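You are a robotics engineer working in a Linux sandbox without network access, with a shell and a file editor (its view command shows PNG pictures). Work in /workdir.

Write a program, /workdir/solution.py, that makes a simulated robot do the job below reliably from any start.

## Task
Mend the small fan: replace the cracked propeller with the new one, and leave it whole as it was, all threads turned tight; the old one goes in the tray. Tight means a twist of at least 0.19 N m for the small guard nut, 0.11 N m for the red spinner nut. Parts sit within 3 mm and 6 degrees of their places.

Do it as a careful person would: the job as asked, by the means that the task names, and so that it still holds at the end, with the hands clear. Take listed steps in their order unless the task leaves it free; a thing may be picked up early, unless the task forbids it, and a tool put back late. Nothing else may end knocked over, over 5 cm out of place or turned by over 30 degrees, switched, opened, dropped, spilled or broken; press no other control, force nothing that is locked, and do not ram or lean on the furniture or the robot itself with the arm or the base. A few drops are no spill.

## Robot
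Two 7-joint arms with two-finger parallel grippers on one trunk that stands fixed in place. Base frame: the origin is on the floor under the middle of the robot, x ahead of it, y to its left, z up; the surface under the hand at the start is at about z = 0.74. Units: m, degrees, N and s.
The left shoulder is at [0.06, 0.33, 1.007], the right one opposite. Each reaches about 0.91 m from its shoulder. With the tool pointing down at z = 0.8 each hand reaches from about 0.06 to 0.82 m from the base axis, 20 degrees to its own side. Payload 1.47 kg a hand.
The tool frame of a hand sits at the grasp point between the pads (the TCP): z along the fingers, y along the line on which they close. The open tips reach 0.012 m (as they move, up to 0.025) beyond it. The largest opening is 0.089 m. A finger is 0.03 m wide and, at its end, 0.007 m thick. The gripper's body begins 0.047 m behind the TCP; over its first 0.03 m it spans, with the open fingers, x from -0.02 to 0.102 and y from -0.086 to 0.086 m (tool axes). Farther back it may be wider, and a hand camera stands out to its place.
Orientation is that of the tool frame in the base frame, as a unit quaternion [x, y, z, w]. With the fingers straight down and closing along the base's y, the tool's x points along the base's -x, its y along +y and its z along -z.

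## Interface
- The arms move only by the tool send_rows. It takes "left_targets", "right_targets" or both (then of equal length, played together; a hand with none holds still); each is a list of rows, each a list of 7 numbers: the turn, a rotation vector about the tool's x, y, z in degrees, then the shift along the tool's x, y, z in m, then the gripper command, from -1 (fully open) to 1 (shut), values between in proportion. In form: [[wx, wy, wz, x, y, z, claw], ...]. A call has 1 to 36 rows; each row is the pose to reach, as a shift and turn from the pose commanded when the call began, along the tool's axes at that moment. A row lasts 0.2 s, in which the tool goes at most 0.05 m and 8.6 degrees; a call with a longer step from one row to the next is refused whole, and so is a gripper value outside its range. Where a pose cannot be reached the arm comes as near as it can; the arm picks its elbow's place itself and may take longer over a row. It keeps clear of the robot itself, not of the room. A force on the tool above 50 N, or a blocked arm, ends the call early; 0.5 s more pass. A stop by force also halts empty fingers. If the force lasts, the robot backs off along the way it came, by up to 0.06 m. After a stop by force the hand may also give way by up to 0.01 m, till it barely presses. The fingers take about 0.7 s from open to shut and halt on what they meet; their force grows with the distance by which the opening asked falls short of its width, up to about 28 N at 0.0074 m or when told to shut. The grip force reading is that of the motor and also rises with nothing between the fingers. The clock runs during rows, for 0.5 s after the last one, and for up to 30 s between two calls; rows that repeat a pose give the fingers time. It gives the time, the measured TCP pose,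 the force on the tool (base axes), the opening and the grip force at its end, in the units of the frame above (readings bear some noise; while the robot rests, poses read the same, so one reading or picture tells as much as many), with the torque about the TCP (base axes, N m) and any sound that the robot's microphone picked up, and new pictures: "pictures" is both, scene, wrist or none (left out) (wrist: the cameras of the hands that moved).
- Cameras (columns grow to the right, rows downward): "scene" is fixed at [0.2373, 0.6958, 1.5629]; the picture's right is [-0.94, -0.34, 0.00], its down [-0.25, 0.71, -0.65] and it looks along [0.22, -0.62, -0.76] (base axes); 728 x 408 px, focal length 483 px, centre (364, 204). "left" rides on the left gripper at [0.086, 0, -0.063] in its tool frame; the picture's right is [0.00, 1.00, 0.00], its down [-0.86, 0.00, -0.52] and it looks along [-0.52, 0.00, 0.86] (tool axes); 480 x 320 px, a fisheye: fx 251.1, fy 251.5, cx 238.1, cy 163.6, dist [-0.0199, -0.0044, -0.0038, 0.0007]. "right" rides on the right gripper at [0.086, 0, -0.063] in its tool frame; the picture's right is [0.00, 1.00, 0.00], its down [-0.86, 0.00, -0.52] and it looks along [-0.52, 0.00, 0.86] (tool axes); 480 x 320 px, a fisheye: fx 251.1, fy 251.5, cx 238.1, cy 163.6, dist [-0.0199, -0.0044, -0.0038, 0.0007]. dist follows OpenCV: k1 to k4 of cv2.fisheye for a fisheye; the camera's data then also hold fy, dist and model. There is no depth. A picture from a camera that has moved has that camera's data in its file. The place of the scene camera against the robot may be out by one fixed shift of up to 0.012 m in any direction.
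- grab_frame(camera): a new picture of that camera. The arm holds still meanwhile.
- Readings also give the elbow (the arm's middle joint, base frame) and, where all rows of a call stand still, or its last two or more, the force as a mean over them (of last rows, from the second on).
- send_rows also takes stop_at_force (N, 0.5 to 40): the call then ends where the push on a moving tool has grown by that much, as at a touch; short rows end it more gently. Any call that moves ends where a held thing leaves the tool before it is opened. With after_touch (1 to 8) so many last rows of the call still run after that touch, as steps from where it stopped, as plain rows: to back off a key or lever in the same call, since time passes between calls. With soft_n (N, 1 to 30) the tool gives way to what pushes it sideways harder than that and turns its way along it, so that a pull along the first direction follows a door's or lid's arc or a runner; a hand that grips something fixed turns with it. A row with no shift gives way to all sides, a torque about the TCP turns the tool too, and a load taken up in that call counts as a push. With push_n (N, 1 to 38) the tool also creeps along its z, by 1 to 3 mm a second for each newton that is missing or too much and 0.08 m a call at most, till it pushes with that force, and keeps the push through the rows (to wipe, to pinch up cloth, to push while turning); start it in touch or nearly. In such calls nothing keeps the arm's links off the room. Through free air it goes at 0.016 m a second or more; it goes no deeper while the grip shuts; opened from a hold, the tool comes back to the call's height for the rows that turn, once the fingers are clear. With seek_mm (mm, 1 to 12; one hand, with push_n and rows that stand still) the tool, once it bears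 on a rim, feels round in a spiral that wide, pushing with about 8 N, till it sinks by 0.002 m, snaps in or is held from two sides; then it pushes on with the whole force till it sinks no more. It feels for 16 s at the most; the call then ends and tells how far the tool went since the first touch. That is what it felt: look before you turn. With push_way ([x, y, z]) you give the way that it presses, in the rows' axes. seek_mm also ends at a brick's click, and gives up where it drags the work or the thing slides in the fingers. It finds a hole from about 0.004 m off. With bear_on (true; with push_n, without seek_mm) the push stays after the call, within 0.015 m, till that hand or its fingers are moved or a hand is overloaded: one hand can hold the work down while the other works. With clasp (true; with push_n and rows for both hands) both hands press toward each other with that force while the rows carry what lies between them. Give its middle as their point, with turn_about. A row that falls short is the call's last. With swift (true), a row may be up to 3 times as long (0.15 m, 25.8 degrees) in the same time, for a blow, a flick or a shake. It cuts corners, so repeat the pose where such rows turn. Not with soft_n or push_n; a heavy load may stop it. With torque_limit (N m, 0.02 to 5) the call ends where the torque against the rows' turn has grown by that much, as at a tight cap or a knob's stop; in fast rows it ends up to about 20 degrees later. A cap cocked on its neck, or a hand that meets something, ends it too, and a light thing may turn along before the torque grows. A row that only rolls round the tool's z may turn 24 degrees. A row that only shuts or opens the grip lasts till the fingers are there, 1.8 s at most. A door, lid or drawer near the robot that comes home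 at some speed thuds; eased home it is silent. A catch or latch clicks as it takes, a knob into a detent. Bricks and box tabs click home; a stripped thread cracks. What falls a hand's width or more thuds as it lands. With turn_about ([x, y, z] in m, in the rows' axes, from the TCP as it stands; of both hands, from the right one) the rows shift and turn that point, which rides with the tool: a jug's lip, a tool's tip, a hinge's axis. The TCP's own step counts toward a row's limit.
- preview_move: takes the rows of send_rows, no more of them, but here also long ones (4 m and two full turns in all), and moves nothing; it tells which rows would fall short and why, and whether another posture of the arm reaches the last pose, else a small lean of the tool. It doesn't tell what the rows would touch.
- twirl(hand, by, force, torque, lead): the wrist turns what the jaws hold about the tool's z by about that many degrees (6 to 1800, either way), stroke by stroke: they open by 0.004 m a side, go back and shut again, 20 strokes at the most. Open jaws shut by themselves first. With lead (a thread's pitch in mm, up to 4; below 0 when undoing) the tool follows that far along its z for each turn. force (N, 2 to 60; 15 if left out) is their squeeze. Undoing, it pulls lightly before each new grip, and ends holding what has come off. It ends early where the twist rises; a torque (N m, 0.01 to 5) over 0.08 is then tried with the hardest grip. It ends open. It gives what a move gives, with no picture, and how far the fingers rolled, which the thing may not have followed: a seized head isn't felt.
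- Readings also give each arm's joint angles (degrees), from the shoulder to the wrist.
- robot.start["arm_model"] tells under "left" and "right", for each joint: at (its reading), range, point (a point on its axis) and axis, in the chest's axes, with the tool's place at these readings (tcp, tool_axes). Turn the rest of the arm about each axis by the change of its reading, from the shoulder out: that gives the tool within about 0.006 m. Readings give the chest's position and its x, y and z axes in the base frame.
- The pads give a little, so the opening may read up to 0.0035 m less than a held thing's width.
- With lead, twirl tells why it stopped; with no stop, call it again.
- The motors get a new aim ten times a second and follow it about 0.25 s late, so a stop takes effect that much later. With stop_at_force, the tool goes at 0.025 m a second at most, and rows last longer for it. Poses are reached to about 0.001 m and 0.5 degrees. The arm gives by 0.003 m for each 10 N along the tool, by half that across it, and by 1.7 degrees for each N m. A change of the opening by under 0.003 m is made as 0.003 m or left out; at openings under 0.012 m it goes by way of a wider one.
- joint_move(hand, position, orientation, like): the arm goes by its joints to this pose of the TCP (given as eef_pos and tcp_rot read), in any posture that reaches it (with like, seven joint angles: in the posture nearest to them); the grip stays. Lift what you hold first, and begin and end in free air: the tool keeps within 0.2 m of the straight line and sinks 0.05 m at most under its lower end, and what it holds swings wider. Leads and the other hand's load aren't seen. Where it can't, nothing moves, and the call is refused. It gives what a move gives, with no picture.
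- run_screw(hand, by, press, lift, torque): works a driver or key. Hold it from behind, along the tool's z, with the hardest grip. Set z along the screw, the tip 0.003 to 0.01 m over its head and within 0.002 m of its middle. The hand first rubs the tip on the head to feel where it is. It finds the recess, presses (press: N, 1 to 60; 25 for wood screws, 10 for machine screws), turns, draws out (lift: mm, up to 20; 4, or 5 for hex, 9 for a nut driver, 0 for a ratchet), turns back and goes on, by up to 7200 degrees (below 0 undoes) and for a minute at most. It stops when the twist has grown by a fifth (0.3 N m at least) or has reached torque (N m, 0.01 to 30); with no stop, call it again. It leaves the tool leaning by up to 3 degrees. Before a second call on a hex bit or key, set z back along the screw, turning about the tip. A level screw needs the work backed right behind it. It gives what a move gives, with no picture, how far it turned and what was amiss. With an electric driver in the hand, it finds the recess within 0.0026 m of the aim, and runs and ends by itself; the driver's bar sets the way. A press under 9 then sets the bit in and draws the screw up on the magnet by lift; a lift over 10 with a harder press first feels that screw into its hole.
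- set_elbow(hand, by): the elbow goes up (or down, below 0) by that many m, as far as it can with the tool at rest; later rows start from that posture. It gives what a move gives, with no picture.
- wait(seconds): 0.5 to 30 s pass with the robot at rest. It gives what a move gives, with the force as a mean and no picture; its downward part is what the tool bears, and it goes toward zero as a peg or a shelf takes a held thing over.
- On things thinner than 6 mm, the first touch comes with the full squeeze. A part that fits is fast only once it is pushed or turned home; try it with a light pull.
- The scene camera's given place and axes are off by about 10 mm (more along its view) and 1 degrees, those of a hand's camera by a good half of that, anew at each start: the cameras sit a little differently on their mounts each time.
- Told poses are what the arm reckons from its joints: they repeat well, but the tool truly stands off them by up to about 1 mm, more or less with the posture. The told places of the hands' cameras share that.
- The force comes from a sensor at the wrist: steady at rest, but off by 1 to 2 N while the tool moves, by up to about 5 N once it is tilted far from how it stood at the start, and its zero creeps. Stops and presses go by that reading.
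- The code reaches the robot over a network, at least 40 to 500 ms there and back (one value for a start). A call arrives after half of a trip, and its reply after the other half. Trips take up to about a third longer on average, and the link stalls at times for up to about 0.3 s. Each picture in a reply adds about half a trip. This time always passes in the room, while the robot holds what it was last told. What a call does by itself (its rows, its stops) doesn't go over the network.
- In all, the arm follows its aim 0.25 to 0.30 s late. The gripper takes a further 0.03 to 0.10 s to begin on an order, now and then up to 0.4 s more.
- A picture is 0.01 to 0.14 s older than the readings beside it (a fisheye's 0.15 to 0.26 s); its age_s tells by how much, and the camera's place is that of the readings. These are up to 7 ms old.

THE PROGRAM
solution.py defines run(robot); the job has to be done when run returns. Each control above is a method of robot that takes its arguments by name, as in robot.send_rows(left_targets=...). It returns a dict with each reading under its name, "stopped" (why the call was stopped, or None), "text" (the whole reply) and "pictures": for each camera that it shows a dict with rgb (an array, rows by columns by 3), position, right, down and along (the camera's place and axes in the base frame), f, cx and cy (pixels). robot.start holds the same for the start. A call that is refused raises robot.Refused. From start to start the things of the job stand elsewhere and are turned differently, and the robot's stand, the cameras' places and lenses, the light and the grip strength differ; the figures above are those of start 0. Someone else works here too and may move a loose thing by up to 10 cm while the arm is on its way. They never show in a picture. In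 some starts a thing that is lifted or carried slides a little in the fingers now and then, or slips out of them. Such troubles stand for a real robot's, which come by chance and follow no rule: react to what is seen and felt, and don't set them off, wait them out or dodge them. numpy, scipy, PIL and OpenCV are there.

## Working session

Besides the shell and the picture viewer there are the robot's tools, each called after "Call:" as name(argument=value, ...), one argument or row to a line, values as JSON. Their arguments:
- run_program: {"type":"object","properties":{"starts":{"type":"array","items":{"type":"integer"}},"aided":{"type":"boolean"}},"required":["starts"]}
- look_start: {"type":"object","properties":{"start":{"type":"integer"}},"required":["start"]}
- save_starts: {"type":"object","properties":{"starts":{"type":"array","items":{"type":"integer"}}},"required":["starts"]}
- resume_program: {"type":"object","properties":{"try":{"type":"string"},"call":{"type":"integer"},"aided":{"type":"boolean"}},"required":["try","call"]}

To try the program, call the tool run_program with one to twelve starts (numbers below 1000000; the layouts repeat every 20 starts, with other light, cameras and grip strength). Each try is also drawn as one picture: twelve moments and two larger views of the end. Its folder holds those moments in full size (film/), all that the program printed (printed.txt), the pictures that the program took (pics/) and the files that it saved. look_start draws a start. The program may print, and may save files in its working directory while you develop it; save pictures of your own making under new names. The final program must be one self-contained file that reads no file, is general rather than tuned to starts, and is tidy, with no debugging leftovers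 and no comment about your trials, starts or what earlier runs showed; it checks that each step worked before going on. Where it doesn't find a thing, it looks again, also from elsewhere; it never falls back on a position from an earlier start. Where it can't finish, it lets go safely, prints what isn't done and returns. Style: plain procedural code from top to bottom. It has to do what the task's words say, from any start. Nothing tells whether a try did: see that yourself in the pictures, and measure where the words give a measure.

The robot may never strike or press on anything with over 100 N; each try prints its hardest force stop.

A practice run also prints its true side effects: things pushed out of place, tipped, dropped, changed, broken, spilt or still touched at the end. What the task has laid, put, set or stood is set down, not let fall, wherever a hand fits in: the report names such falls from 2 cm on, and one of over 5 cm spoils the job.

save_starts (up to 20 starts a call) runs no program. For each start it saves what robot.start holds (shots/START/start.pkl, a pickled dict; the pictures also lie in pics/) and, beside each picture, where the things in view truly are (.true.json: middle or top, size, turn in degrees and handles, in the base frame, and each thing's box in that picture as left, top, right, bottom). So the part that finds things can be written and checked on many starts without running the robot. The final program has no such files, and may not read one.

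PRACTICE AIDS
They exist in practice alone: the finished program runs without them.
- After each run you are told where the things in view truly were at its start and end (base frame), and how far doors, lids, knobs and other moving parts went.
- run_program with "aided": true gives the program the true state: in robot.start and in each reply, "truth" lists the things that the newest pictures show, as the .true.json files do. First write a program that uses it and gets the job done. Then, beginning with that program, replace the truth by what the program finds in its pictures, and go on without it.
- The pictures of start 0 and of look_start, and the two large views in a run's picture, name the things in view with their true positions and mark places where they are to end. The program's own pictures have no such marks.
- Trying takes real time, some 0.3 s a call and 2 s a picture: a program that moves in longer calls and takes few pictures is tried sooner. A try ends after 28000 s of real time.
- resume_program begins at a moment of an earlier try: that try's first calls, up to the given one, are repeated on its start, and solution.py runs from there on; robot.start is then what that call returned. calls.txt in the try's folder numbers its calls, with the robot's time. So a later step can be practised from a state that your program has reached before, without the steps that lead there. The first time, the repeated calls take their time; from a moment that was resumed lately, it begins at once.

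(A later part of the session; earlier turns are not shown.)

```bash
cd /workdir; cat src/40_handle.py src/50_locate.py
```

```text
# ---------------------------------------------------------------- handling

def hand_outline(point, facing):
    """Points round the gripper and its camera, seen from above."""
    corners = np.array([[0.12, 0.025], [0.12, -0.025], [0.03, 0.08], [0.03, -0.08], [-0.03, 0.08], [-0.03, -0.08],
                        [-0.045, 0]])
    return point + corners[:, :1] * unit(facing) + corners[:, 1:] * unit(facing + 90)


def gap_to_fan(points):
    """How far the points stay from the fan's rim and lugs, seen from above."""
    fan = state['fan'][RIGHT]
    lugs = [apart(points, fan + PIN_CIRCLE * unit(angle)) - 0.017 for angle in state['lugs']]
    return np.min([apart(points, fan) - GUARD_RADIUS, *lugs], 0)


def best_facing(hand, point, choices):
    """Of these facings the one that keeps the wrist off its stops and the hand off the fan, with least turning."""
    def cost(facing):
        wound = winding(hand, point, facing)
        beside = point[2] < state['table'] + LUG_TOP - 0.02 and apart(point, state['fan'][hand]) > 0.1
        crowding = max(0, 0.03 - gap_to_fan(hand_outline(point, facing)).min()) if beside else 0
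        return 100 * max(0, abs(wound - 180) - 155) + 20000 * crowding + abs(wound - wound_now(hand))
    return min(choices, key=cost)


def grip(hand, thing, top):
    """From just above, take a round thing by its upper end and note where that sits in the tool's frame."""
    if lower(hand, top + up(thing['above']), step=0.003) and place(hand)[2] > top[2] + thing['above'] + 0.004:
        shift(hand, up(0.02))
        raise Trouble(f"the fingers came down on the {thing['name']}")
    if abs(set_fingers(hand, 0) - thing['width']) > 0.003:
        let_go(hand, thing)
        raise Trouble(f"the fingers did not close on the {thing['name']}")
    note_held(hand, top)


def note_held(hand, top):
    """The shut fingers centre a thing between them; along them it stays where it was seen."""
    state['held'] = attitude(hand).inv().apply(top - place(hand)) * [1, 0, 1]
    state['taken'] = place(hand), attitude(hand)


def let_go(hand, thing, rise=0.035):
    set_fingers(hand, thing['opening'])
    shift(hand, up(0.012), up(rise - 0.012), step=0.012)


def put_back(hand):
    """Leave what the hand holds where it was taken, or where it is if it does not come free, and draw back."""
    if state['opening'][hand] == 0 and reading(hand, 'opening') > 0.003 and 'taken' in state:
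        point, rotation = state.pop('taken')
        if apart(place(hand), point) > 0.01 and not shift(hand, up(0.05), step=0.005, stop_at_force=8):
            travel(hand, point + up(0.05), rotation, HIGH)
        touch(hand, point[2] - 0.005)
        set_fingers(hand, reading(hand, 'opening') + 0.012)
    if place(hand)[2] < state['table'] + CLEAR:
        shift(hand, attitude(hand).apply([0, 0, -0.05]), stop_at_force=8)


def held_top(hand):
    return place(hand) + attitude(hand).apply(state['held'])


def take(hand, thing, top, facing):
    """Grip a thing whose place is well known."""
    set_fingers(hand, thing['opening'])
    reach(hand, top, down(facing))
    move(hand, top + up(0.04), rotation=down(facing))
    grip(hand, thing, top)


def pick(hand, thing, top, facing):
    """Look closely at a thing that should be at `top` and grip it."""
    rotation = down(facing)
    set_fingers(hand, thing['opening'])
    reach(hand, top, rotation)
    top, _ = sight(hand, thing['mark'], top, rotation, [0.02, 0, 0.06], 0.012)
    if top is None:
        raise Trouble(f"the {thing['name']} is not where it was seen")
    move(hand, level(top, place(hand)[2] - 0.01), top + up(0.04), rotation=rotation)
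    grip(hand, thing, top)


def check_held(hand, thing):
    if reading(hand, 'opening') < thing['width'] - 0.006:
        raise Slipped(f"the {thing['name']} slipped out")


def lift(hand, thing, way=up(0.04)):
    """Lift the held thing and, if it lay low beside the fan, draw it out from under the rim."""
    off = place(hand) - state['fan'][hand]
    out = max(0, 0.15 + thing['radius'] - apart(off + way, 0)) if off[2] < 0.11 else 0
    shift(hand, way, out * unit(bearing(off)), step=0.008)


def carry(hand, thing, top, rotation, height):
    """Take the held thing, by way of the TCP height given, to where its top is at `top`."""
    travel(hand, top - rotation.apply(state['held']), rotation, height, step=0.03, hold=2)
    check_held(hand, thing)


def set_down(hand, thing, foot, rotation, height):
    """Stand the held thing on the spot and note where its top is; False, still holding it, if it stays too high."""
    top = foot + up(thing['height'])
    carry(hand, thing, top + up(0.05), rotation, height)
    if not touch(hand, place(hand)[2] - 0.06, step=0.003):
        raise Trouble(f"nothing was felt under the {thing['name']}")
    if held_top(hand)[2] > top[2] + 0.013:
        return False
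    state['at'][thing['name']] = level(held_top(hand), top[2])
    let_go(hand, thing)
    return True


def feel_into(hand, aim, depth):
    """Find a hole by touch and enter it `depth` deep. With the TCP at `aim` the held thing should just meet its mouth.

    The highest touch marks the rim, so a thing that has slid down in the fingers is allowed for.
    """
    facing = facing_of(attitude(hand))
    rim = aim[2]
    for number, (x, y) in enumerate(((0, 0), (2.5, 0), (-2.5, 0), (0, 0), (0, 2), (0, -2), (5, 0), (-5, 0),
                                     (2.5, 2), (2.5, -2), (-2.5, 2), (-2.5, -2), (7.5, 0), (-7.5, 0), (0, 0))):
        spot = level(aim + (x * unit(facing) + y * unit(facing + 90)) / 1000, rim)
        if number:
            shift(hand, up(rim + 0.009 - place(hand)[2]), step=0.004)
        lower(hand, spot, depth + 0.002, step=0.001)
        rim = max(rim, place(hand)[2])
        if place(hand)[2] > rim - depth:
            press(hand, 8, rim - depth - 0.0005, stride=0.002)
        if place(hand)[2] < rim - depth:
            return
    shift(hand, up(0.02))
    raise Trouble('the hole was not felt')


def feel_height(hand, top, beyond=0.006):
    """The height of a flat top, by a light touch with the shut fingers."""
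    set_fingers(hand, 0)
    move(hand, top + up(TIP + 0.014))
    lower(hand, top + up(TIP), beyond)
    height = place(hand)[2] - TIP
    shift(hand, up(0.03), step=0.015)
    return height


# ---------------------------------------------------------------- pins

PIN_INSET = 0.004           # a pin is held this far off the pads' middle, to keep them clear of the guard's wires


def plan_pin(angle, hole):
    """Which hand takes the pin at this lug, how it leans to reach it and which way it goes to the block."""
    for lean in range(0, 32, 2):
        for hand in (RIGHT, LEFT):
            over = state['fan'][hand] + (PIN_CIRCLE + PIN_INSET) * unit(angle) + up(0.195)
            if (span(hand, over, down(angle, lean)) <= MOST_SPAN and abs(winding(hand, over, angle) - 180) < 166
                    and span(hand, hole + up(0.06), down(0)) <= MOST_SPAN):
                home = state['fan'][hand] + PIN_CIRCLE * unit(angle) + up(TAB_TOP + PIN_HEAD)
                return dict(hand=hand, angle=angle, lean=lean, home=home, hole=hole, way=way_round(hand, angle, lean, hole))
    raise Trouble('a pin is out of reach')


def way_round(hand, angle, lean, hole):
    """Poses from over a lug to over a hole of the block: round the fan, low, and with the camera turned outward."""
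    fan = state['fan'][hand]
    turn = wrap(bearing(hole - fan) - angle)
    poses = []
    wound = winding(hand, fan + PIN_CIRCLE * unit(angle), angle)
    for part in np.linspace(0, 1, 21):
        radius = np.interp(part, [0, 0.15, 0.8, 1], [PIN_CIRCLE, 0.18, 0.18, apart(hole, fan)])
        point = fan + radius * unit(angle + turn * part) + up(np.interp(part, [0.15, 0.4], [0.2, 0.09]))
        wound = np.clip(wound + wrap(winding(hand, point, angle + turn * part) - wound), 14, 346)
        poses.append((point, within_reach(hand, point, down(facing_at(hand, point, wound), lean))))
    row = bearing(state['holes'][2] - state['holes'][0])
    facing = min(row, row + 180, key=lambda facing: abs(winding(hand, hole, facing) - wound))
    return poses + [(point, down(facing, lean))]


def grip_pin(hand, top, rotation, depth, beyond):
    """Look closely at a pin that should stand at `top` and grip its head, `depth` deep or as deep as it goes."""
    set_fingers(hand, PIN['opening'])
    reach(hand, top - rotation.apply([0.035, 0, 0.08]), rotation)
    top, _ = sight(hand, PIN_MARK, top, rotation, [0.035, 0, 0.08], 0.008)
    if top is None:
        raise Slipped('a pin is not where it should be')
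    goal = top - up(depth) + PIN_INSET * unit(facing_of(rotation)) - rotation.apply([0, 0, TIP])
    move(hand, level(goal, place(hand)[2] - 0.02), goal + up(0.02), rotation=rotation, step=0.03)
    lower(hand, goal, beyond)
    if place(hand)[2] > goal[2] + depth - 0.005 or abs(set_fingers(hand, 0) - PIN['width']) > 0.002:
        let_go(hand, PIN)
        raise Trouble('the fingers did not get a pin')
    note_held(hand, top)
    return top


def insert_pin(hand, mouth, rotation, depth, trust):
    """From above a hole, feel the held pin's shank into it; `trust` is the weight of the hole as now seen."""
    move(hand, mouth + up(0.054) - rotation.apply(state['held']), rotation=rotation, step=0.02, hold=2)
    seen = find_round(look(hand), HOLE_MARK, mouth, 0.006)
    check_held(hand, PIN)
    if seen is not None:
        mouth = mouth + trust * (seen - mouth)
    aim = mouth + up(PIN_HEAD + PIN_SHANK) - rotation.apply(state['held'])
    move(hand, aim + up(0.014), rotation=rotation, step=0.01)
    check_held(hand, PIN)
    feel_into(hand, aim, depth)


def stand_pin(hand, pin, rotation, trust):
    """Leave the held pin standing in its hole of the block."""
    insert_pin(hand, pin['hole'], rotation, 0.004, trust)
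    touch(hand, place(hand)[2] - 0.012, force=5)
    let_go(hand, dict(PIN, opening=0.03), 0.05)
    if find_round(look(hand), PIN_MARK, pin['hole'] + up(PIN_HEAD), 0.005) is None:
        raise Slipped('a pin does not stand in the block')


def park_pin(pin, top=None):
    """Draw a pin out of its lug and stand it in the block; `top` is given if it stands loose on the lug."""
    hand = work_with(pin['hand'])
    seen = grip_pin(hand, pin['home'] if top is None else top, down(pin['angle'], pin['lean']),
                    TAB_TOP + PIN_HEAD - LUG_TOP, 0.003)
    if top is None:
        pin['home'] = seen
    shift(hand, up(0.036), step=0.003)
    check_held(hand, PIN)
    follow(hand, pin['way'][1:])
    stand_pin(hand, pin, pin['way'][-1][1], 1.0)


def take_from_block(pin, top):
    hand = work_with(pin['hand'])
    depth = PIN_HEAD - 0.0012 - (FINGER_HALF + PIN_INSET) * np.sin(np.radians(pin['lean']))
    grip_pin(hand, top, pin['way'][-1][1], depth, 0)
    shift(hand, up(0.02), step=0.005)
    return hand


def fit_pin(pin):
    hand = take_from_block(pin, pin['hole'] + up(PIN_HEAD))
    follow(hand, pin['way'][:0:-1])
    rotation = down(pin['angle'], pin['lean'])
    insert_pin(hand, pin['home'] - up(PIN_HEAD), rotation, 0.0022, 0.6)
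    snapped = press(hand, 30, pin['home'][2] - rotation.apply(state['held'])[2] + 0.0015)
    let_go(hand, PIN, 0.026)
    for _ in range(3):
        if press_pin(pin, snapped):
            return
        grip_pin(hand, pin['home'] + up(0.005), rotation, 0.011, 0)
        let_go(hand, PIN, 0.026)
    raise Trouble('a pin did not go home')


def press_pin(pin, snapped):
    """Press the pin's head with the shut fingers unless it is home; True if it is then as low as it was at first."""
    hand, rotation = pin['hand'], down(pin['angle'], pin['lean'])
    set_fingers(hand, 0)
    inset = min(PIN_INSET + 0.002 * pin['lean'], FINGER_HALF - 0.002)
    goal = pin['home'] + inset * unit(pin['angle']) - rotation.apply([0, 0, TIP])
    goal += up(min(FINGER_HALF, inset + PIN_RADIUS) * np.sin(np.radians(pin['lean'])))
    move(hand, goal + up(0.013), rotation=rotation, hold=1)
    lower(hand, goal, 0.004)
    print('done: pin stands', snapped, place(hand)[2] - goal[2])
    if not snapped or place(hand)[2] > goal[2] + 0.001:
        snapped = press(hand, 38, goal[2] - 0.003)
        move(hand, goal + up(0.008), rotation=rotation, hold=1)
        lower(hand, goal, 0.004)
    proud = place(hand)[2] - goal[2]
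    print('done: pin pressed', snapped, proud)
    shift(hand, up(0.03), step=0.01)
    return -0.003 < proud < (0.002 if snapped else 0.001)


# ---------------------------------------------------------------- threads

def twirl(hand, thing, **options):
    text = take_reply(state['robot'].twirl(hand=hand, **options))['text']
    state['opening'][hand] = 0 if 'still held' in text else thing['opening']
    return text


def unscrew(hand):
    for _ in range(6):
        if 'still held' in twirl(hand, SPINNER, by=-1500, force=28, lead=-1):
            return
    raise Trouble('the spinner nut did not come off')


def withstands(hand, twist):
    """Whether the nut between the fingers stands up to this twist within a few degrees."""
    set_fingers(hand, 0)
    zero = reading(hand, 'torque')[2]
    for _ in range(6):
        send(hand, [[0, 0, 0.5, 0, 0, 0]] * 3)
        if reading(hand, 'torque')[2] - zero > twist:
            return True
    return False


def tighten(hand, nut):
    for _ in range(7):
        text = twirl(hand, nut, by=1500, force=20, lead=1, torque=1.4 * nut['twist'])
        if 'rose to the torque' in text and withstands(hand, 1.3 * nut['twist']):
            return
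    let_go(hand, nut)
    raise Trouble(f"the {nut['name']} did not get tight")


# ---------------------------------------------------------------- looking for things

# Places for a view of the table from high up: an offset from the fan and a facing.
STATIONS = {LEFT: (([0.03, 0.38, 0.40], 0), ([-0.03, 0.38, 0.38], -90), ([-0.03, 0.42, 0.38], 90)),
            RIGHT: (([0.05, -0.30, 0.36], 0), ([-0.10, -0.30, 0.34], 170), ([0.0, -0.15, 0.36], 90),
                    ([0.0, -0.38, 0.38], -90))}


def survey(hand, order=None):
    """Pictures of the table on the hand's side, from one station after another."""
    if state['opening'][hand] or reading(hand, 'opening') < 0.003:
        set_fingers(hand, FULL_OPENING)
    for number in order or range(len(STATIONS[hand])):
        offset, facing = STATIONS[hand][number]
        reach(hand, state['fan'][hand] + offset, down(facing))
        yield look(hand)


def locate_block(hand):
    """The holes of the pin block, from left to right."""
    fan = state['fan'][hand]
    for picture in survey(hand, (1, 2, 3, 0)):
        holes = find_block(picture, fan + [-0.12, -0.2, 0])
        if holes is not None:
            facing = best_facing(hand, holes[1], bearing(holes[2] - holes[0]) + np.array([0, 180]))
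            picture = view_from(hand, holes[1], down(facing), [0.02, 0, 0.09])
            holes = [find_round(picture, HOLE_MARK, hole, 0.008) for hole in holes]
            if all(hole is not None for hole in holes):
                return sorted(holes, key=lambda hole: -hole[1])
    raise Trouble('the pin block was not found')


def locate_tray(hand):
    for picture in survey(hand):
        tray = find_tray(picture, state['fan'][hand] + [0, -0.28, 0])
        if tray is not None:
            return tray
    raise Trouble('the tray was not found')


def locate_new_propeller(hand):
    """The top of the new propeller's hub and the direction of its blades."""
    fan = state['fan'][hand]
    for picture in survey(hand):
        hub = find_propeller(picture, fan + [0, 0.3, 0], 0.36)
        if hub is not None:
            facing = best_facing(hand, hub + up(0.2), bearing(hub - fan) + np.array([-40, 0, 40]))
            picture = view_from(hand, hub, down(facing), [-0.02, 0, 0.21])
            hub = find_propeller(picture, hub, 0.16)
            hub = None if hub is None else find_round(picture, BORE_MARK, hub, 0.03)
            if hub is not None:
                return hub, blade_turn(picture, 'green', hub)
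    raise Trouble('the new propeller was not found')


def locate_guard(hand):
    """The badge of the front guard on the table and the direction of its tabs."""
    around = state['at'][GUARD['name']]
    tops = grid(around, 0.2, 0.003)
    for picture in views_round(hand, around):
        scores = badge_scores(picture, tops)
        if scores.max() > 0.15:
            rotation = down(state['lugs'][0] + 300)
            top, picture = sight(hand, BADGE_MARK, best_cell(tops, scores), rotation, [-0.01, 0, 0.14], 0.02)
            if top is not None:
                return top, tab_turn(picture, top)
    raise Trouble('the front guard was not found')


def locate_spinner(hand):
    around = state['at'][SPINNER['name']]
    for picture in views_round(hand, around):
        top = find_round(picture, SPINNER_MARK, around, 0.14)
        if top is not None:
            return top
    raise Trouble('the spinner nut was not found')


def spot_for_guard(hand):
    """The free place on the table with most room for the guard's rim and tabs."""
    fan = state['fan'][hand]
    cells = grid(fan + [0, 0.38, 0.008], 0.39, 0.004)
    space = np.minimum(room(list(survey(hand)), cells), gap_to_fan(cells))
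    gaps = [space - GUARD_RADIUS]
    for angle in state['lugs']:
        tab = np.round(-0.131 * unit(angle)[:2] / 0.004).astype(int)
        gaps.append(np.roll(space, tab, (0, 1)) - 0.009)
    gap = np.where(apart(cells, SHOULDER[hand]) < 0.64, np.min(gaps, 0), -1)
    return level(best_cell(cells, np.minimum(gap, 0.04) - 0.03 * apart(cells, fan)), fan[2])


def spot_for_spinner(hand):
    fan = state['fan'][hand]
    cells = grid(fan + [0, -0.25, 0.008], 0.3, 0.004)
    space = np.minimum(room(list(survey(hand, (0, 1))), cells), apart(cells, state['holes'][1]) - 0.05)
    score = np.minimum(space, 0.06) + np.minimum(gap_to_fan(cells), 0.1) - 0.1 * apart(cells, fan + [-0.15, 0, 0])
    return level(best_cell(cells, score), fan[2])


def within_tray(points):
    """How far points lie inside the tray's wall; outside it is below zero."""
    middle, turn, half = state['tray']
    return np.minimum(half[0] - np.abs((points - middle) @ unit(turn)),
                      half[1] - np.abs((points - middle) @ unit(turn + 90))) - 0.002


def spot_in_tray(hand):
    """Where the hub goes and which way the camera and a blade face, with most room for blades and hand."""
    middle = state['tray'][0] + up(TRAY_FLOOR)
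    hubs = grid(middle, 0.024, 0.004).reshape(-1, 1, 3)
    best = -1, None, None
    for facing in np.arange(0, 360, 5.0):
        if abs(winding(hand, middle, facing) - 180) > 155:
            continue
        lobes = hubs + 0.043 * unit(facing + np.array([0, 120, 240]))
        gaps = np.minimum(np.minimum(within_tray(lobes) - 0.002, gap_to_fan(lobes)).min(1) - 0.055,
                          gap_to_fan(hubs + hand_outline(np.zeros(3), facing)).min(1))
        if gaps.max() > best[0]:
            best = gaps.max(), hubs[gaps.argmax(), 0], facing
    return best[1:]
```

```bash
cd /workdir; cat src/60_fallen.py
```

```text
# ---------------------------------------------------------------- things that have fallen

LOW_LEAN = 65               # with this lean the fingers take a thing off the table so as to turn it by a right angle


def patch_votes(picture, thing, cells):
    """How strongly the picture shows, at each cell, a patch of the thing's colour that is short in all directions."""
    measure, least, most, usual = thing['patch']
    image = picture[measure]
    long = []
    for way in unit(np.arange(0, 180, 11.25))[:, :2] * (most // 2):
        line = cv2.line(np.zeros((most, most), np.uint8), np.int32(np.round(most // 2 - way)).tolist(),
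                        np.int32(np.round(most // 2 + way)).tolist(), 1)
        long.append(cv2.morphologyEx(image, cv2.MORPH_OPEN, line))
    disc = cv2.getStructuringElement(cv2.MORPH_ELLIPSE, (least, least))
    patches = cv2.morphologyEx(image - np.max(long, 0), cv2.MORPH_OPEN, disc)
    patches = cv2.GaussianBlur(patches, (0, 0), max(1.3, least / 2.5))
    ground = cv2.blur(np.float32(picture[thing['ground'][0]] > thing['ground'][1]), (most, most))
    patches *= np.minimum(ground / 0.6, 1) ** 2 / usual
    return np.nan_to_num(sample(dict(picture, patches=patches), 'patches', cells)).astype(np.float32)


def search(thing, others=(), radius=0.017):
    """Where a thing is that the hand has just lost: the place on which pictures from several sides agree.

    The `others` are the tops of things that look alike; nothing under them or within the radius counts.
    """
    loser = state['hand']
    state['tray'] = locate_tray(work_with(RIGHT))
    around = level(state['lost'], state['table'])
    hand = work_with(min(SHOULDER, key=lambda hand: apart(around, SHOULDER[hand])))
    cells = np.stack([grid(around + up(height), thing['roll'], 0.003) for height in np.arange(*thing['heights'], 0.005)])
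    possible = cells[..., 1] < state['fan'][hand][1] + 0.62
    for other in others:
        possible &= (apart(cells, other) > radius) | (cells[..., 2] > other[2] + 0.04)
    votes = []
    for side, needed in ((None, 0.75), (loser, 0.7), (OTHER[loser], 0.4)):
        pictures = survey(work_with(side)) if side else views_round(hand, around)
        votes += [patch_votes(picture, thing, cells) for picture in pictures]
        ranked = np.sort(votes, 0)
        agreed = possible * (ranked[-3] + 0.2 * ranked[-5:].sum(0))
        print('done: search', thing['name'], agreed.max(), best_cell(cells, agreed))
        if agreed.max() > needed:
            return best_cell(cells, agreed)
    raise Trouble(f"the fallen {thing['name']} was not found")


def hand_points(opening):
    """Points on the fingers, the gripper's body and its camera, in the tool's frame."""
    fingers = [(x, opening / 2 + y, z) for x in np.linspace(-FINGER_HALF, FINGER_HALF, 5)
               for y, z in ((0, TIP), (0.007, TIP), (0.012, 0.015), (0.015, -0.005))]
    body = [(x, y, z) for x in (-0.033, 0.033) for y in (0.015, 0.052) for z in np.arange(-0.05, -0.2, -0.02)]
    half = np.array([*fingers, *body, (0, opening / 2 + 0.048, -0.045), (-0.056, 0.015, -0.085),
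                     (-0.056, 0.015, -0.12), (0.095, 0.015, -0.06), (0.11, 0.015, -0.08)])
    return np.r_[half, half * [1, -1, 1]]


def clearance(points):
    """How far points stay from the fan, the tray's wall and the block."""
    height = points[..., 2] - state['table']
    return np.min([np.max([gap_to_fan(points), 0.08 - height, height - BADGE_TOP], 0),
                   np.maximum(np.abs(within_tray(points)) - 0.004, height - TRAY_RIM),
                   np.maximum(apart(points[..., None, :], state['holes']).min(-1) - 0.02, height - 0.03)], 0)


def can_hold(hand, point, rotation):
    return span(hand, point, rotation) <= MOST_SPAN and abs(winding(hand, point, facing_of(rotation)) - 180) < 160


def plan_grab(thing, point, hands, facings, leans):
    """The hand, TCP and rotation with most room for a grip; ways that have failed come last."""
    square = len(leans) == 1
    above = thing['above'] if square else TIP - 0.006
    body = hand_points(thing['opening'] + 0.016)
    low = point[2] < state['table'] + 0.08
    best = -0.018, None
    for hand, facing, lean, slide in product(hands, facings, leans, (0, -0.009, 0.009)):
        rotation = down(facing, lean)
        goal = point - rotation.apply([0 if square else slide - 0.009 * np.sin(np.radians(lean)), 0, above])
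        if square:
            rotation = within_reach(hand, goal, rotation)
        steep = lean < LOW_LEAN or 30 <= abs(wrap(facing - outward(hand, goal))) <= 100
        if (slide and (lean or square)) or not steep or not can_hold(hand, goal, rotation):
            continue
        back = -rotation.apply([0, 0, 0.07])
        way = goal + np.array([0 * back, back / 2, back, back + up(0.04), back + up(0.08)])
        score = min(clearance(way[:, None] + rotation.apply(body)).min(), 0.012) if low else 0
        score -= 0.00006 * abs(lean) + 0.2 * abs(slide) + 0.004 * hands.index(hand)
        score -= 0.00001 * abs(winding(hand, goal, facing) - 180)
        score -= 0.01 * sum(abs(wrap(facing - failed, 180)) < 35 for failed in state['failed'])
        if score > best[0]:
            best = score, (hand, goal, rotation)
    if best[1] is None:
        raise Trouble(f"the fingers cannot get at the fallen {thing['name']}")
    print('done: grab', best[0], best[1][0], facing_of(best[1][2]), best[1][2].apply([0, 0, 1]))
    return best[1]


def grab(thing, point, hands, facings, leans=(0,)):
    """Grip a fallen thing however it lies and lift it; returns the hand."""
    hand, goal, rotation = plan_grab(thing, point, hands, facings, leans)
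    back = -rotation.apply([0, 0, 0.07])
    set_fingers(work_with(hand), thing['opening'] + 0.016)
    reach(hand, goal + back, down(facing_of(rotation)))
    move(hand, goal + back + up(0.08), rotation=rotation)
    if not shift(hand, goal + back - place(hand), step=0.005, stop_at_force=4):
        shift(hand, goal - place(hand), step=0.003, stop_at_force=3)
    shift(hand, up(0.0015))
    if np.linalg.norm(place(hand) - goal) > 0.011 or not 0.004 < set_fingers(hand, 0) < thing['width'] + 0.014:
        state['failed'].append(facing_of(rotation))
        set_fingers(hand, thing['opening'] + 0.016)
        shift(hand, back, up(0.08))
        raise Trouble(f"the fingers did not get the fallen {thing['name']}")
    state['failed'].clear()
    note_held(hand, point)
    lift(hand, thing, back)
    return hand


def lay(hand, thing, point, rotation, force=3):
    """Put the held thing down, however it is held, with the noted place on it over the point."""
    goal = point - rotation.apply(state['held'])
    move(hand, level(place(hand), max(place(hand)[2], state['table'] + 0.2)))
    travel(hand, goal + up(0.03 + 0.3 * thing['radius']), rotation, CLEAR + 0.4 * thing['radius'], step=0.03)
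    if reading(hand, 'opening') < 0.003:
        raise Slipped(f"the {thing['name']} slipped out")
    touch(hand, goal[2] - 0.02, force, step=0.003)
    let_go(hand, dict(thing, opening=reading(hand, 'opening') + 0.014), 0.06)
    state['lost'] = state['at'][thing['name']] = point


def spot_for_turning():
    """A free place for the right hand to turn a small thing, and the way its fingers point when they lie low."""
    hand = work_with(RIGHT)
    fan = state['fan'][hand]
    cells = grid(fan + [0.05, -0.3, 0.008], 0.3, 0.004)
    space = room(list(survey(hand)), cells)[::4, ::4]
    spots = cells[::4, ::4]
    usable = (apart(spots, SHOULDER[hand]) > 0.27) & (apart(spots, SHOULDER[hand]) < 0.62)
    usable &= (space > 0.025) & (gap_to_fan(spots) > 0.07) & (within_tray(spots) < 0)
    best = -np.inf, None
    for spot, free in zip(spots[usable], space[usable]):
        for facing in outward(hand, spot) + np.array([-90, -60, -35, 35, 60, 90]):
            body = np.concatenate([down(facing, lean).apply(hand_points(0.04)) for lean in (LOW_LEAN, 0, LOW_LEAN - 90)])
            score = min(clearance(spot + up(0.018) + body).min(), 0.04) + min(free, 0.09)
            if score > best[0]:
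                best = score, (spot, facing)
    if best[1] is None:
        raise Trouble('there is no room to turn a fallen thing')
    print('done: turning spot', best[0], best[1][0] - fan, best[1][1])
    return best[1]


def lie_of(hand, thing, spot, facing):
    """Look straight down on a small thing: the picture, its middle and the direction of its axis (None if upright)."""
    picture = view_from(hand, spot, down(facing), [0.07, 0, 0.1])
    cells = grid(spot, 0.04, 0.0005)
    values = sample(picture, thing['patch'][0], cells)
    plain, most = np.nanpercentile(values, [50, 99])
    points = cells[largest_patch(values > 0.4 * plain + 0.6 * most)]
    if most - plain < 0.3 or len(points) < 500:
        raise Trouble(f"the {thing['name']} is not where it was put")
    middle = points.mean(0)
    spreads, axes = np.linalg.eigh(np.cov(points[:, :2].T))
    print('done: lie', len(points), most - plain, np.sqrt(spreads), middle)
    if spreads[1] < 1.22 ** 2 * spreads[0]:
        return picture, middle, None
    if thing is SPINNER:
        return picture, middle, facing + wrap(bearing(axes[:, 0]) - facing, 180)
    axis = bearing(axes[:, 1] * np.sum(((points - middle)[:, :2] @ axes[:, 1]) ** 3))
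    return picture, middle - 0.0033 * unit(axis), axis


def grip_small(hand, thing, middle, rotation, goal):
    """Come down beside a small thing until the fingertips are just off the table and grip it."""
    set_fingers(hand, thing['opening'] + 0.006)
    move(hand, level(goal, state['table'] + 0.13))
    move(hand, place(hand), rotation=rotation)
    move(hand, goal + up(0.035), rotation=rotation, hold=1)
    lower(hand, goal, 0.004)
    shift(hand, up(0.0015))
    if place(hand)[2] > goal[2] + 0.006 or abs(set_fingers(hand, 0) - thing['width']) > 0.004:
        let_go(hand, thing, 0.08)
        raise Trouble(f"the fingers did not get the {thing['name']}")
    note_held(hand, middle)
    shift(hand, up(0.04))


def turn_small(thing, point):
    """Fetch a fallen pin or spinner nut and turn it by right angles until its right end is up.

    The spinner nut then stands on the table; a pin is left in the right hand, which leans by LOW_LEAN - 90.
    """
    spot, facing = spot_for_turning()
    hand = grab(thing, point, [RIGHT, LEFT], range(0, 360, 15), (0, -28, 25, LOW_LEAN))
    if hand == LEFT:
        lay(hand, thing, state['fan'][hand] + [-0.175, -0.09, 0.008], down(180))
        raise Trouble(f"the {thing['name']} was passed to the other hand")
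    lay(hand, thing, spot, down(facing))
    for _ in range(8):
        picture, middle, axis = lie_of(hand, thing, spot, facing)
        top = level(middle, state['table'] + SPINNER_HEIGHT)
        if thing is SPINNER and axis is None and find_round(picture, HOLE_MARK, top, 0.005) is None:
            state['at'][thing['name']] = top
            return
        ahead = facing if axis is None else axis
        if abs(wrap(ahead - facing)) > 15:
            across = best_facing(hand, middle, (ahead, ahead + 180))
            grip_small(hand, thing, middle, down(across), level(middle, state['table'] + TIP))
            lay(hand, thing, spot, down(across + facing - ahead))
            continue
        grip_small(hand, thing, middle, down(ahead, LOW_LEAN), level(middle - 0.018 * unit(ahead), state['table'] + 0.0245))
        if thing is PIN and axis is not None:
            state['held'] -= attitude(hand).inv().apply(PIN_HEAD / 2 * unit(ahead))
            return
        lay(hand, thing, spot, down(facing, LOW_LEAN - 90))
    raise Trouble(f"the {thing['name']} could not be turned upright")


def recover_spinner():
    """Stand the spinner nut on the table, wherever it has come to rest."""
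    fan = state['fan'][RIGHT]
    point = search(SPINNER)
    if apart(point, fan) < 0.008 and point[2] > fan[2] + SPINNER_FOOT:
        hand = work_with(RIGHT)
        reach(hand, point, down(facing_at(hand, fan, 180)))
        return take_spinner_off(feel_height(hand, level(fan, fan[2] + SHAFT_TOP + SPINNER_HEIGHT), 0.018))
    if apart(point, fan) < GUARD_RADIUS and point[2] > fan[2] + 0.08 and OLD_PROPELLER['name'] not in state['at']:
        discard_old_propeller()
        state['lost'] = point
        point = search(SPINNER)
    turn_small(SPINNER, point)


def upright_pin(hand, top, rotation):
    """From two views, the top of a pin that stands on its shank near `top`, or None."""
    set_fingers(hand, 0.06)
    reach(hand, top, rotation)
    sights = []
    for offset in ([0.06, 0, 0.09], [-0.015, 0, 0.065]):
        picture = view_from(hand, top, rotation, offset)
        seen = find_round(picture, PIN_MARK, top, 0.017)
        if seen is None:
            return None
        ray = camera(picture)[0] - seen
        sights.append((seen, ray / ray[2]))
    (first, steep), (second, flat) = sights
    top = first + steep * ((second - first) @ (steep - flat)) / np.sum((steep - flat) ** 2)
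    near = unit(bearing(flat))
    wall, beyond = sample(picture, 'black', top + np.array([PIN_RADIUS * near - up(PIN_HEAD / 2), -0.0103 * near]))
    print('done: upright pin', top, wall, beyond)
    return top if beyond < wall - 0.7 else None


def recover_pin(pin):
    """Stand a pin that has slipped out in its hole of the block."""
    hand, seated = work_with(pin['hand']), pin['hole'] + up(PIN_HEAD)
    if apart(state['lost'], pin['home']) < 0.08:
        top = upright_pin(hand, pin['home'] + up(0.005), down(pin['angle'], pin['lean']))
        if top is not None:
            return park_pin(pin, top)
    if apart(state['lost'], seated) < 0.08:
        top = upright_pin(hand, seated + up(0.005), pin['way'][-1][1])
        if top is not None and np.linalg.norm(top - seated) < 0.004:
            return
        if top is not None:
            return stand_pin(take_from_block(pin, top), pin, pin['way'][-1][1], 1.0)
    others = [other['hole'] for other in state['pins'] if other is not pin] + [
        top for name, top in state['at'].items() if name == OLD_PROPELLER['name']]
    turn_small(PIN, search(PIN, others))
    row = bearing(state['holes'][2] - state['holes'][0])
    rotations = [down(row + turn, LOW_LEAN - 90) for turn in (90, 270, 60, 120, 240, 300)]
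    over = pin['hole'] + up(0.03)

    def room_for_hand(rotation):
        body = over + rotation.apply(hand_points(0.03)[20:] - state['held'])
        return can_hold(RIGHT, over, rotation), round(min(0.015, clearance(body[body[:, 2] > over[2] + 0.015]).min()), 3)

    rotation = max(rotations, key=room_for_hand)
    move(RIGHT, level(place(RIGHT), state['table'] + 0.15), rotation=down(facing_of(attitude(RIGHT))))
    carry(RIGHT, PIN, pin['hole'] + up(0.1), rotation, 0.2)
    stand_pin(RIGHT, pin, rotation, 0.3)


def grab_flat(thing, top, hand, facings):
    """Grip a fallen guard or propeller by its middle; one that stands high beside the fan leans against it."""
    fan = state['fan'][hand]
    slant = np.hypot(thing['height'], 0.88 * thing['radius'])
    lean = np.degrees(np.arcsin(min((top[2] - fan[2]) / slant, 0.97)) - np.arcsin(thing['height'] / slant))
    if apart(top, fan) < 0.1 or lean < 18:
        return grab(thing, top, [hand], facings)
    return grab(thing, top, [hand], bearing(fan - top) + np.array([0, -18, 18]), (lean,))


def recover_guard():
    badge = search(GUARD, [state['fan'][LEFT] + up(HUB_FOOT)], OLD_PROPELLER['radius'] + 0.01)
    hand = grab_flat(GUARD, badge, LEFT, range(0, 360, 15))
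    facing = best_facing(hand, state['spot'], facing_of(attitude(hand)) + np.array([0, 120, 240]))
    lay(hand, GUARD, state['spot'] + up(GUARD['height']), down(facing), force=6)


def grab_propeller(thing, hub, hand):
    """Grip a fallen propeller by its hub, with a blade on the camera's side."""
    rotation = down(facing_at(work_with(hand), hub, 100))
    reach(hand, hub, rotation)
    picture = view_from(hand, hub, rotation, [0, 0, 0.17])
    ring = hub + 0.013 * unit(np.arange(0, 360, 10))
    unlike = sum(np.abs(picture[measure] - np.nanmedian(sample(picture, measure, ring))) for measure in ('green', 'warm'))
    turn = blade_turn(dict(picture, like=-unlike.clip(0.1, 0.4)), 'like', hub)
    return grab_flat(thing, hub, hand, turn + np.array([0, 120, 240]))


def recover_old_propeller():
    hand = grab_propeller(OLD_PROPELLER, search(OLD_PROPELLER, state['holes']), RIGHT)
    foot, facing = spot_in_tray(hand)
    lay(hand, OLD_PROPELLER, foot + up(HUB_HEIGHT), down(facing), force=6)


def recover_new_propeller():
    """Lay the new propeller back where it was, unless it has fallen flat on the open table."""
    hub = search(NEW_PROPELLER)
    if hub[2] > state['table'] + HUB_HEIGHT + 0.006 or apart(hub, state['fan'][LEFT]) < 0.2:
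        hand = grab_propeller(NEW_PROPELLER, hub, LEFT)
        home = state['at'][NEW_PROPELLER['name']]
        lay(hand, NEW_PROPELLER, home, down(best_facing(hand, home, np.arange(0, 360, 15))), force=6)
```

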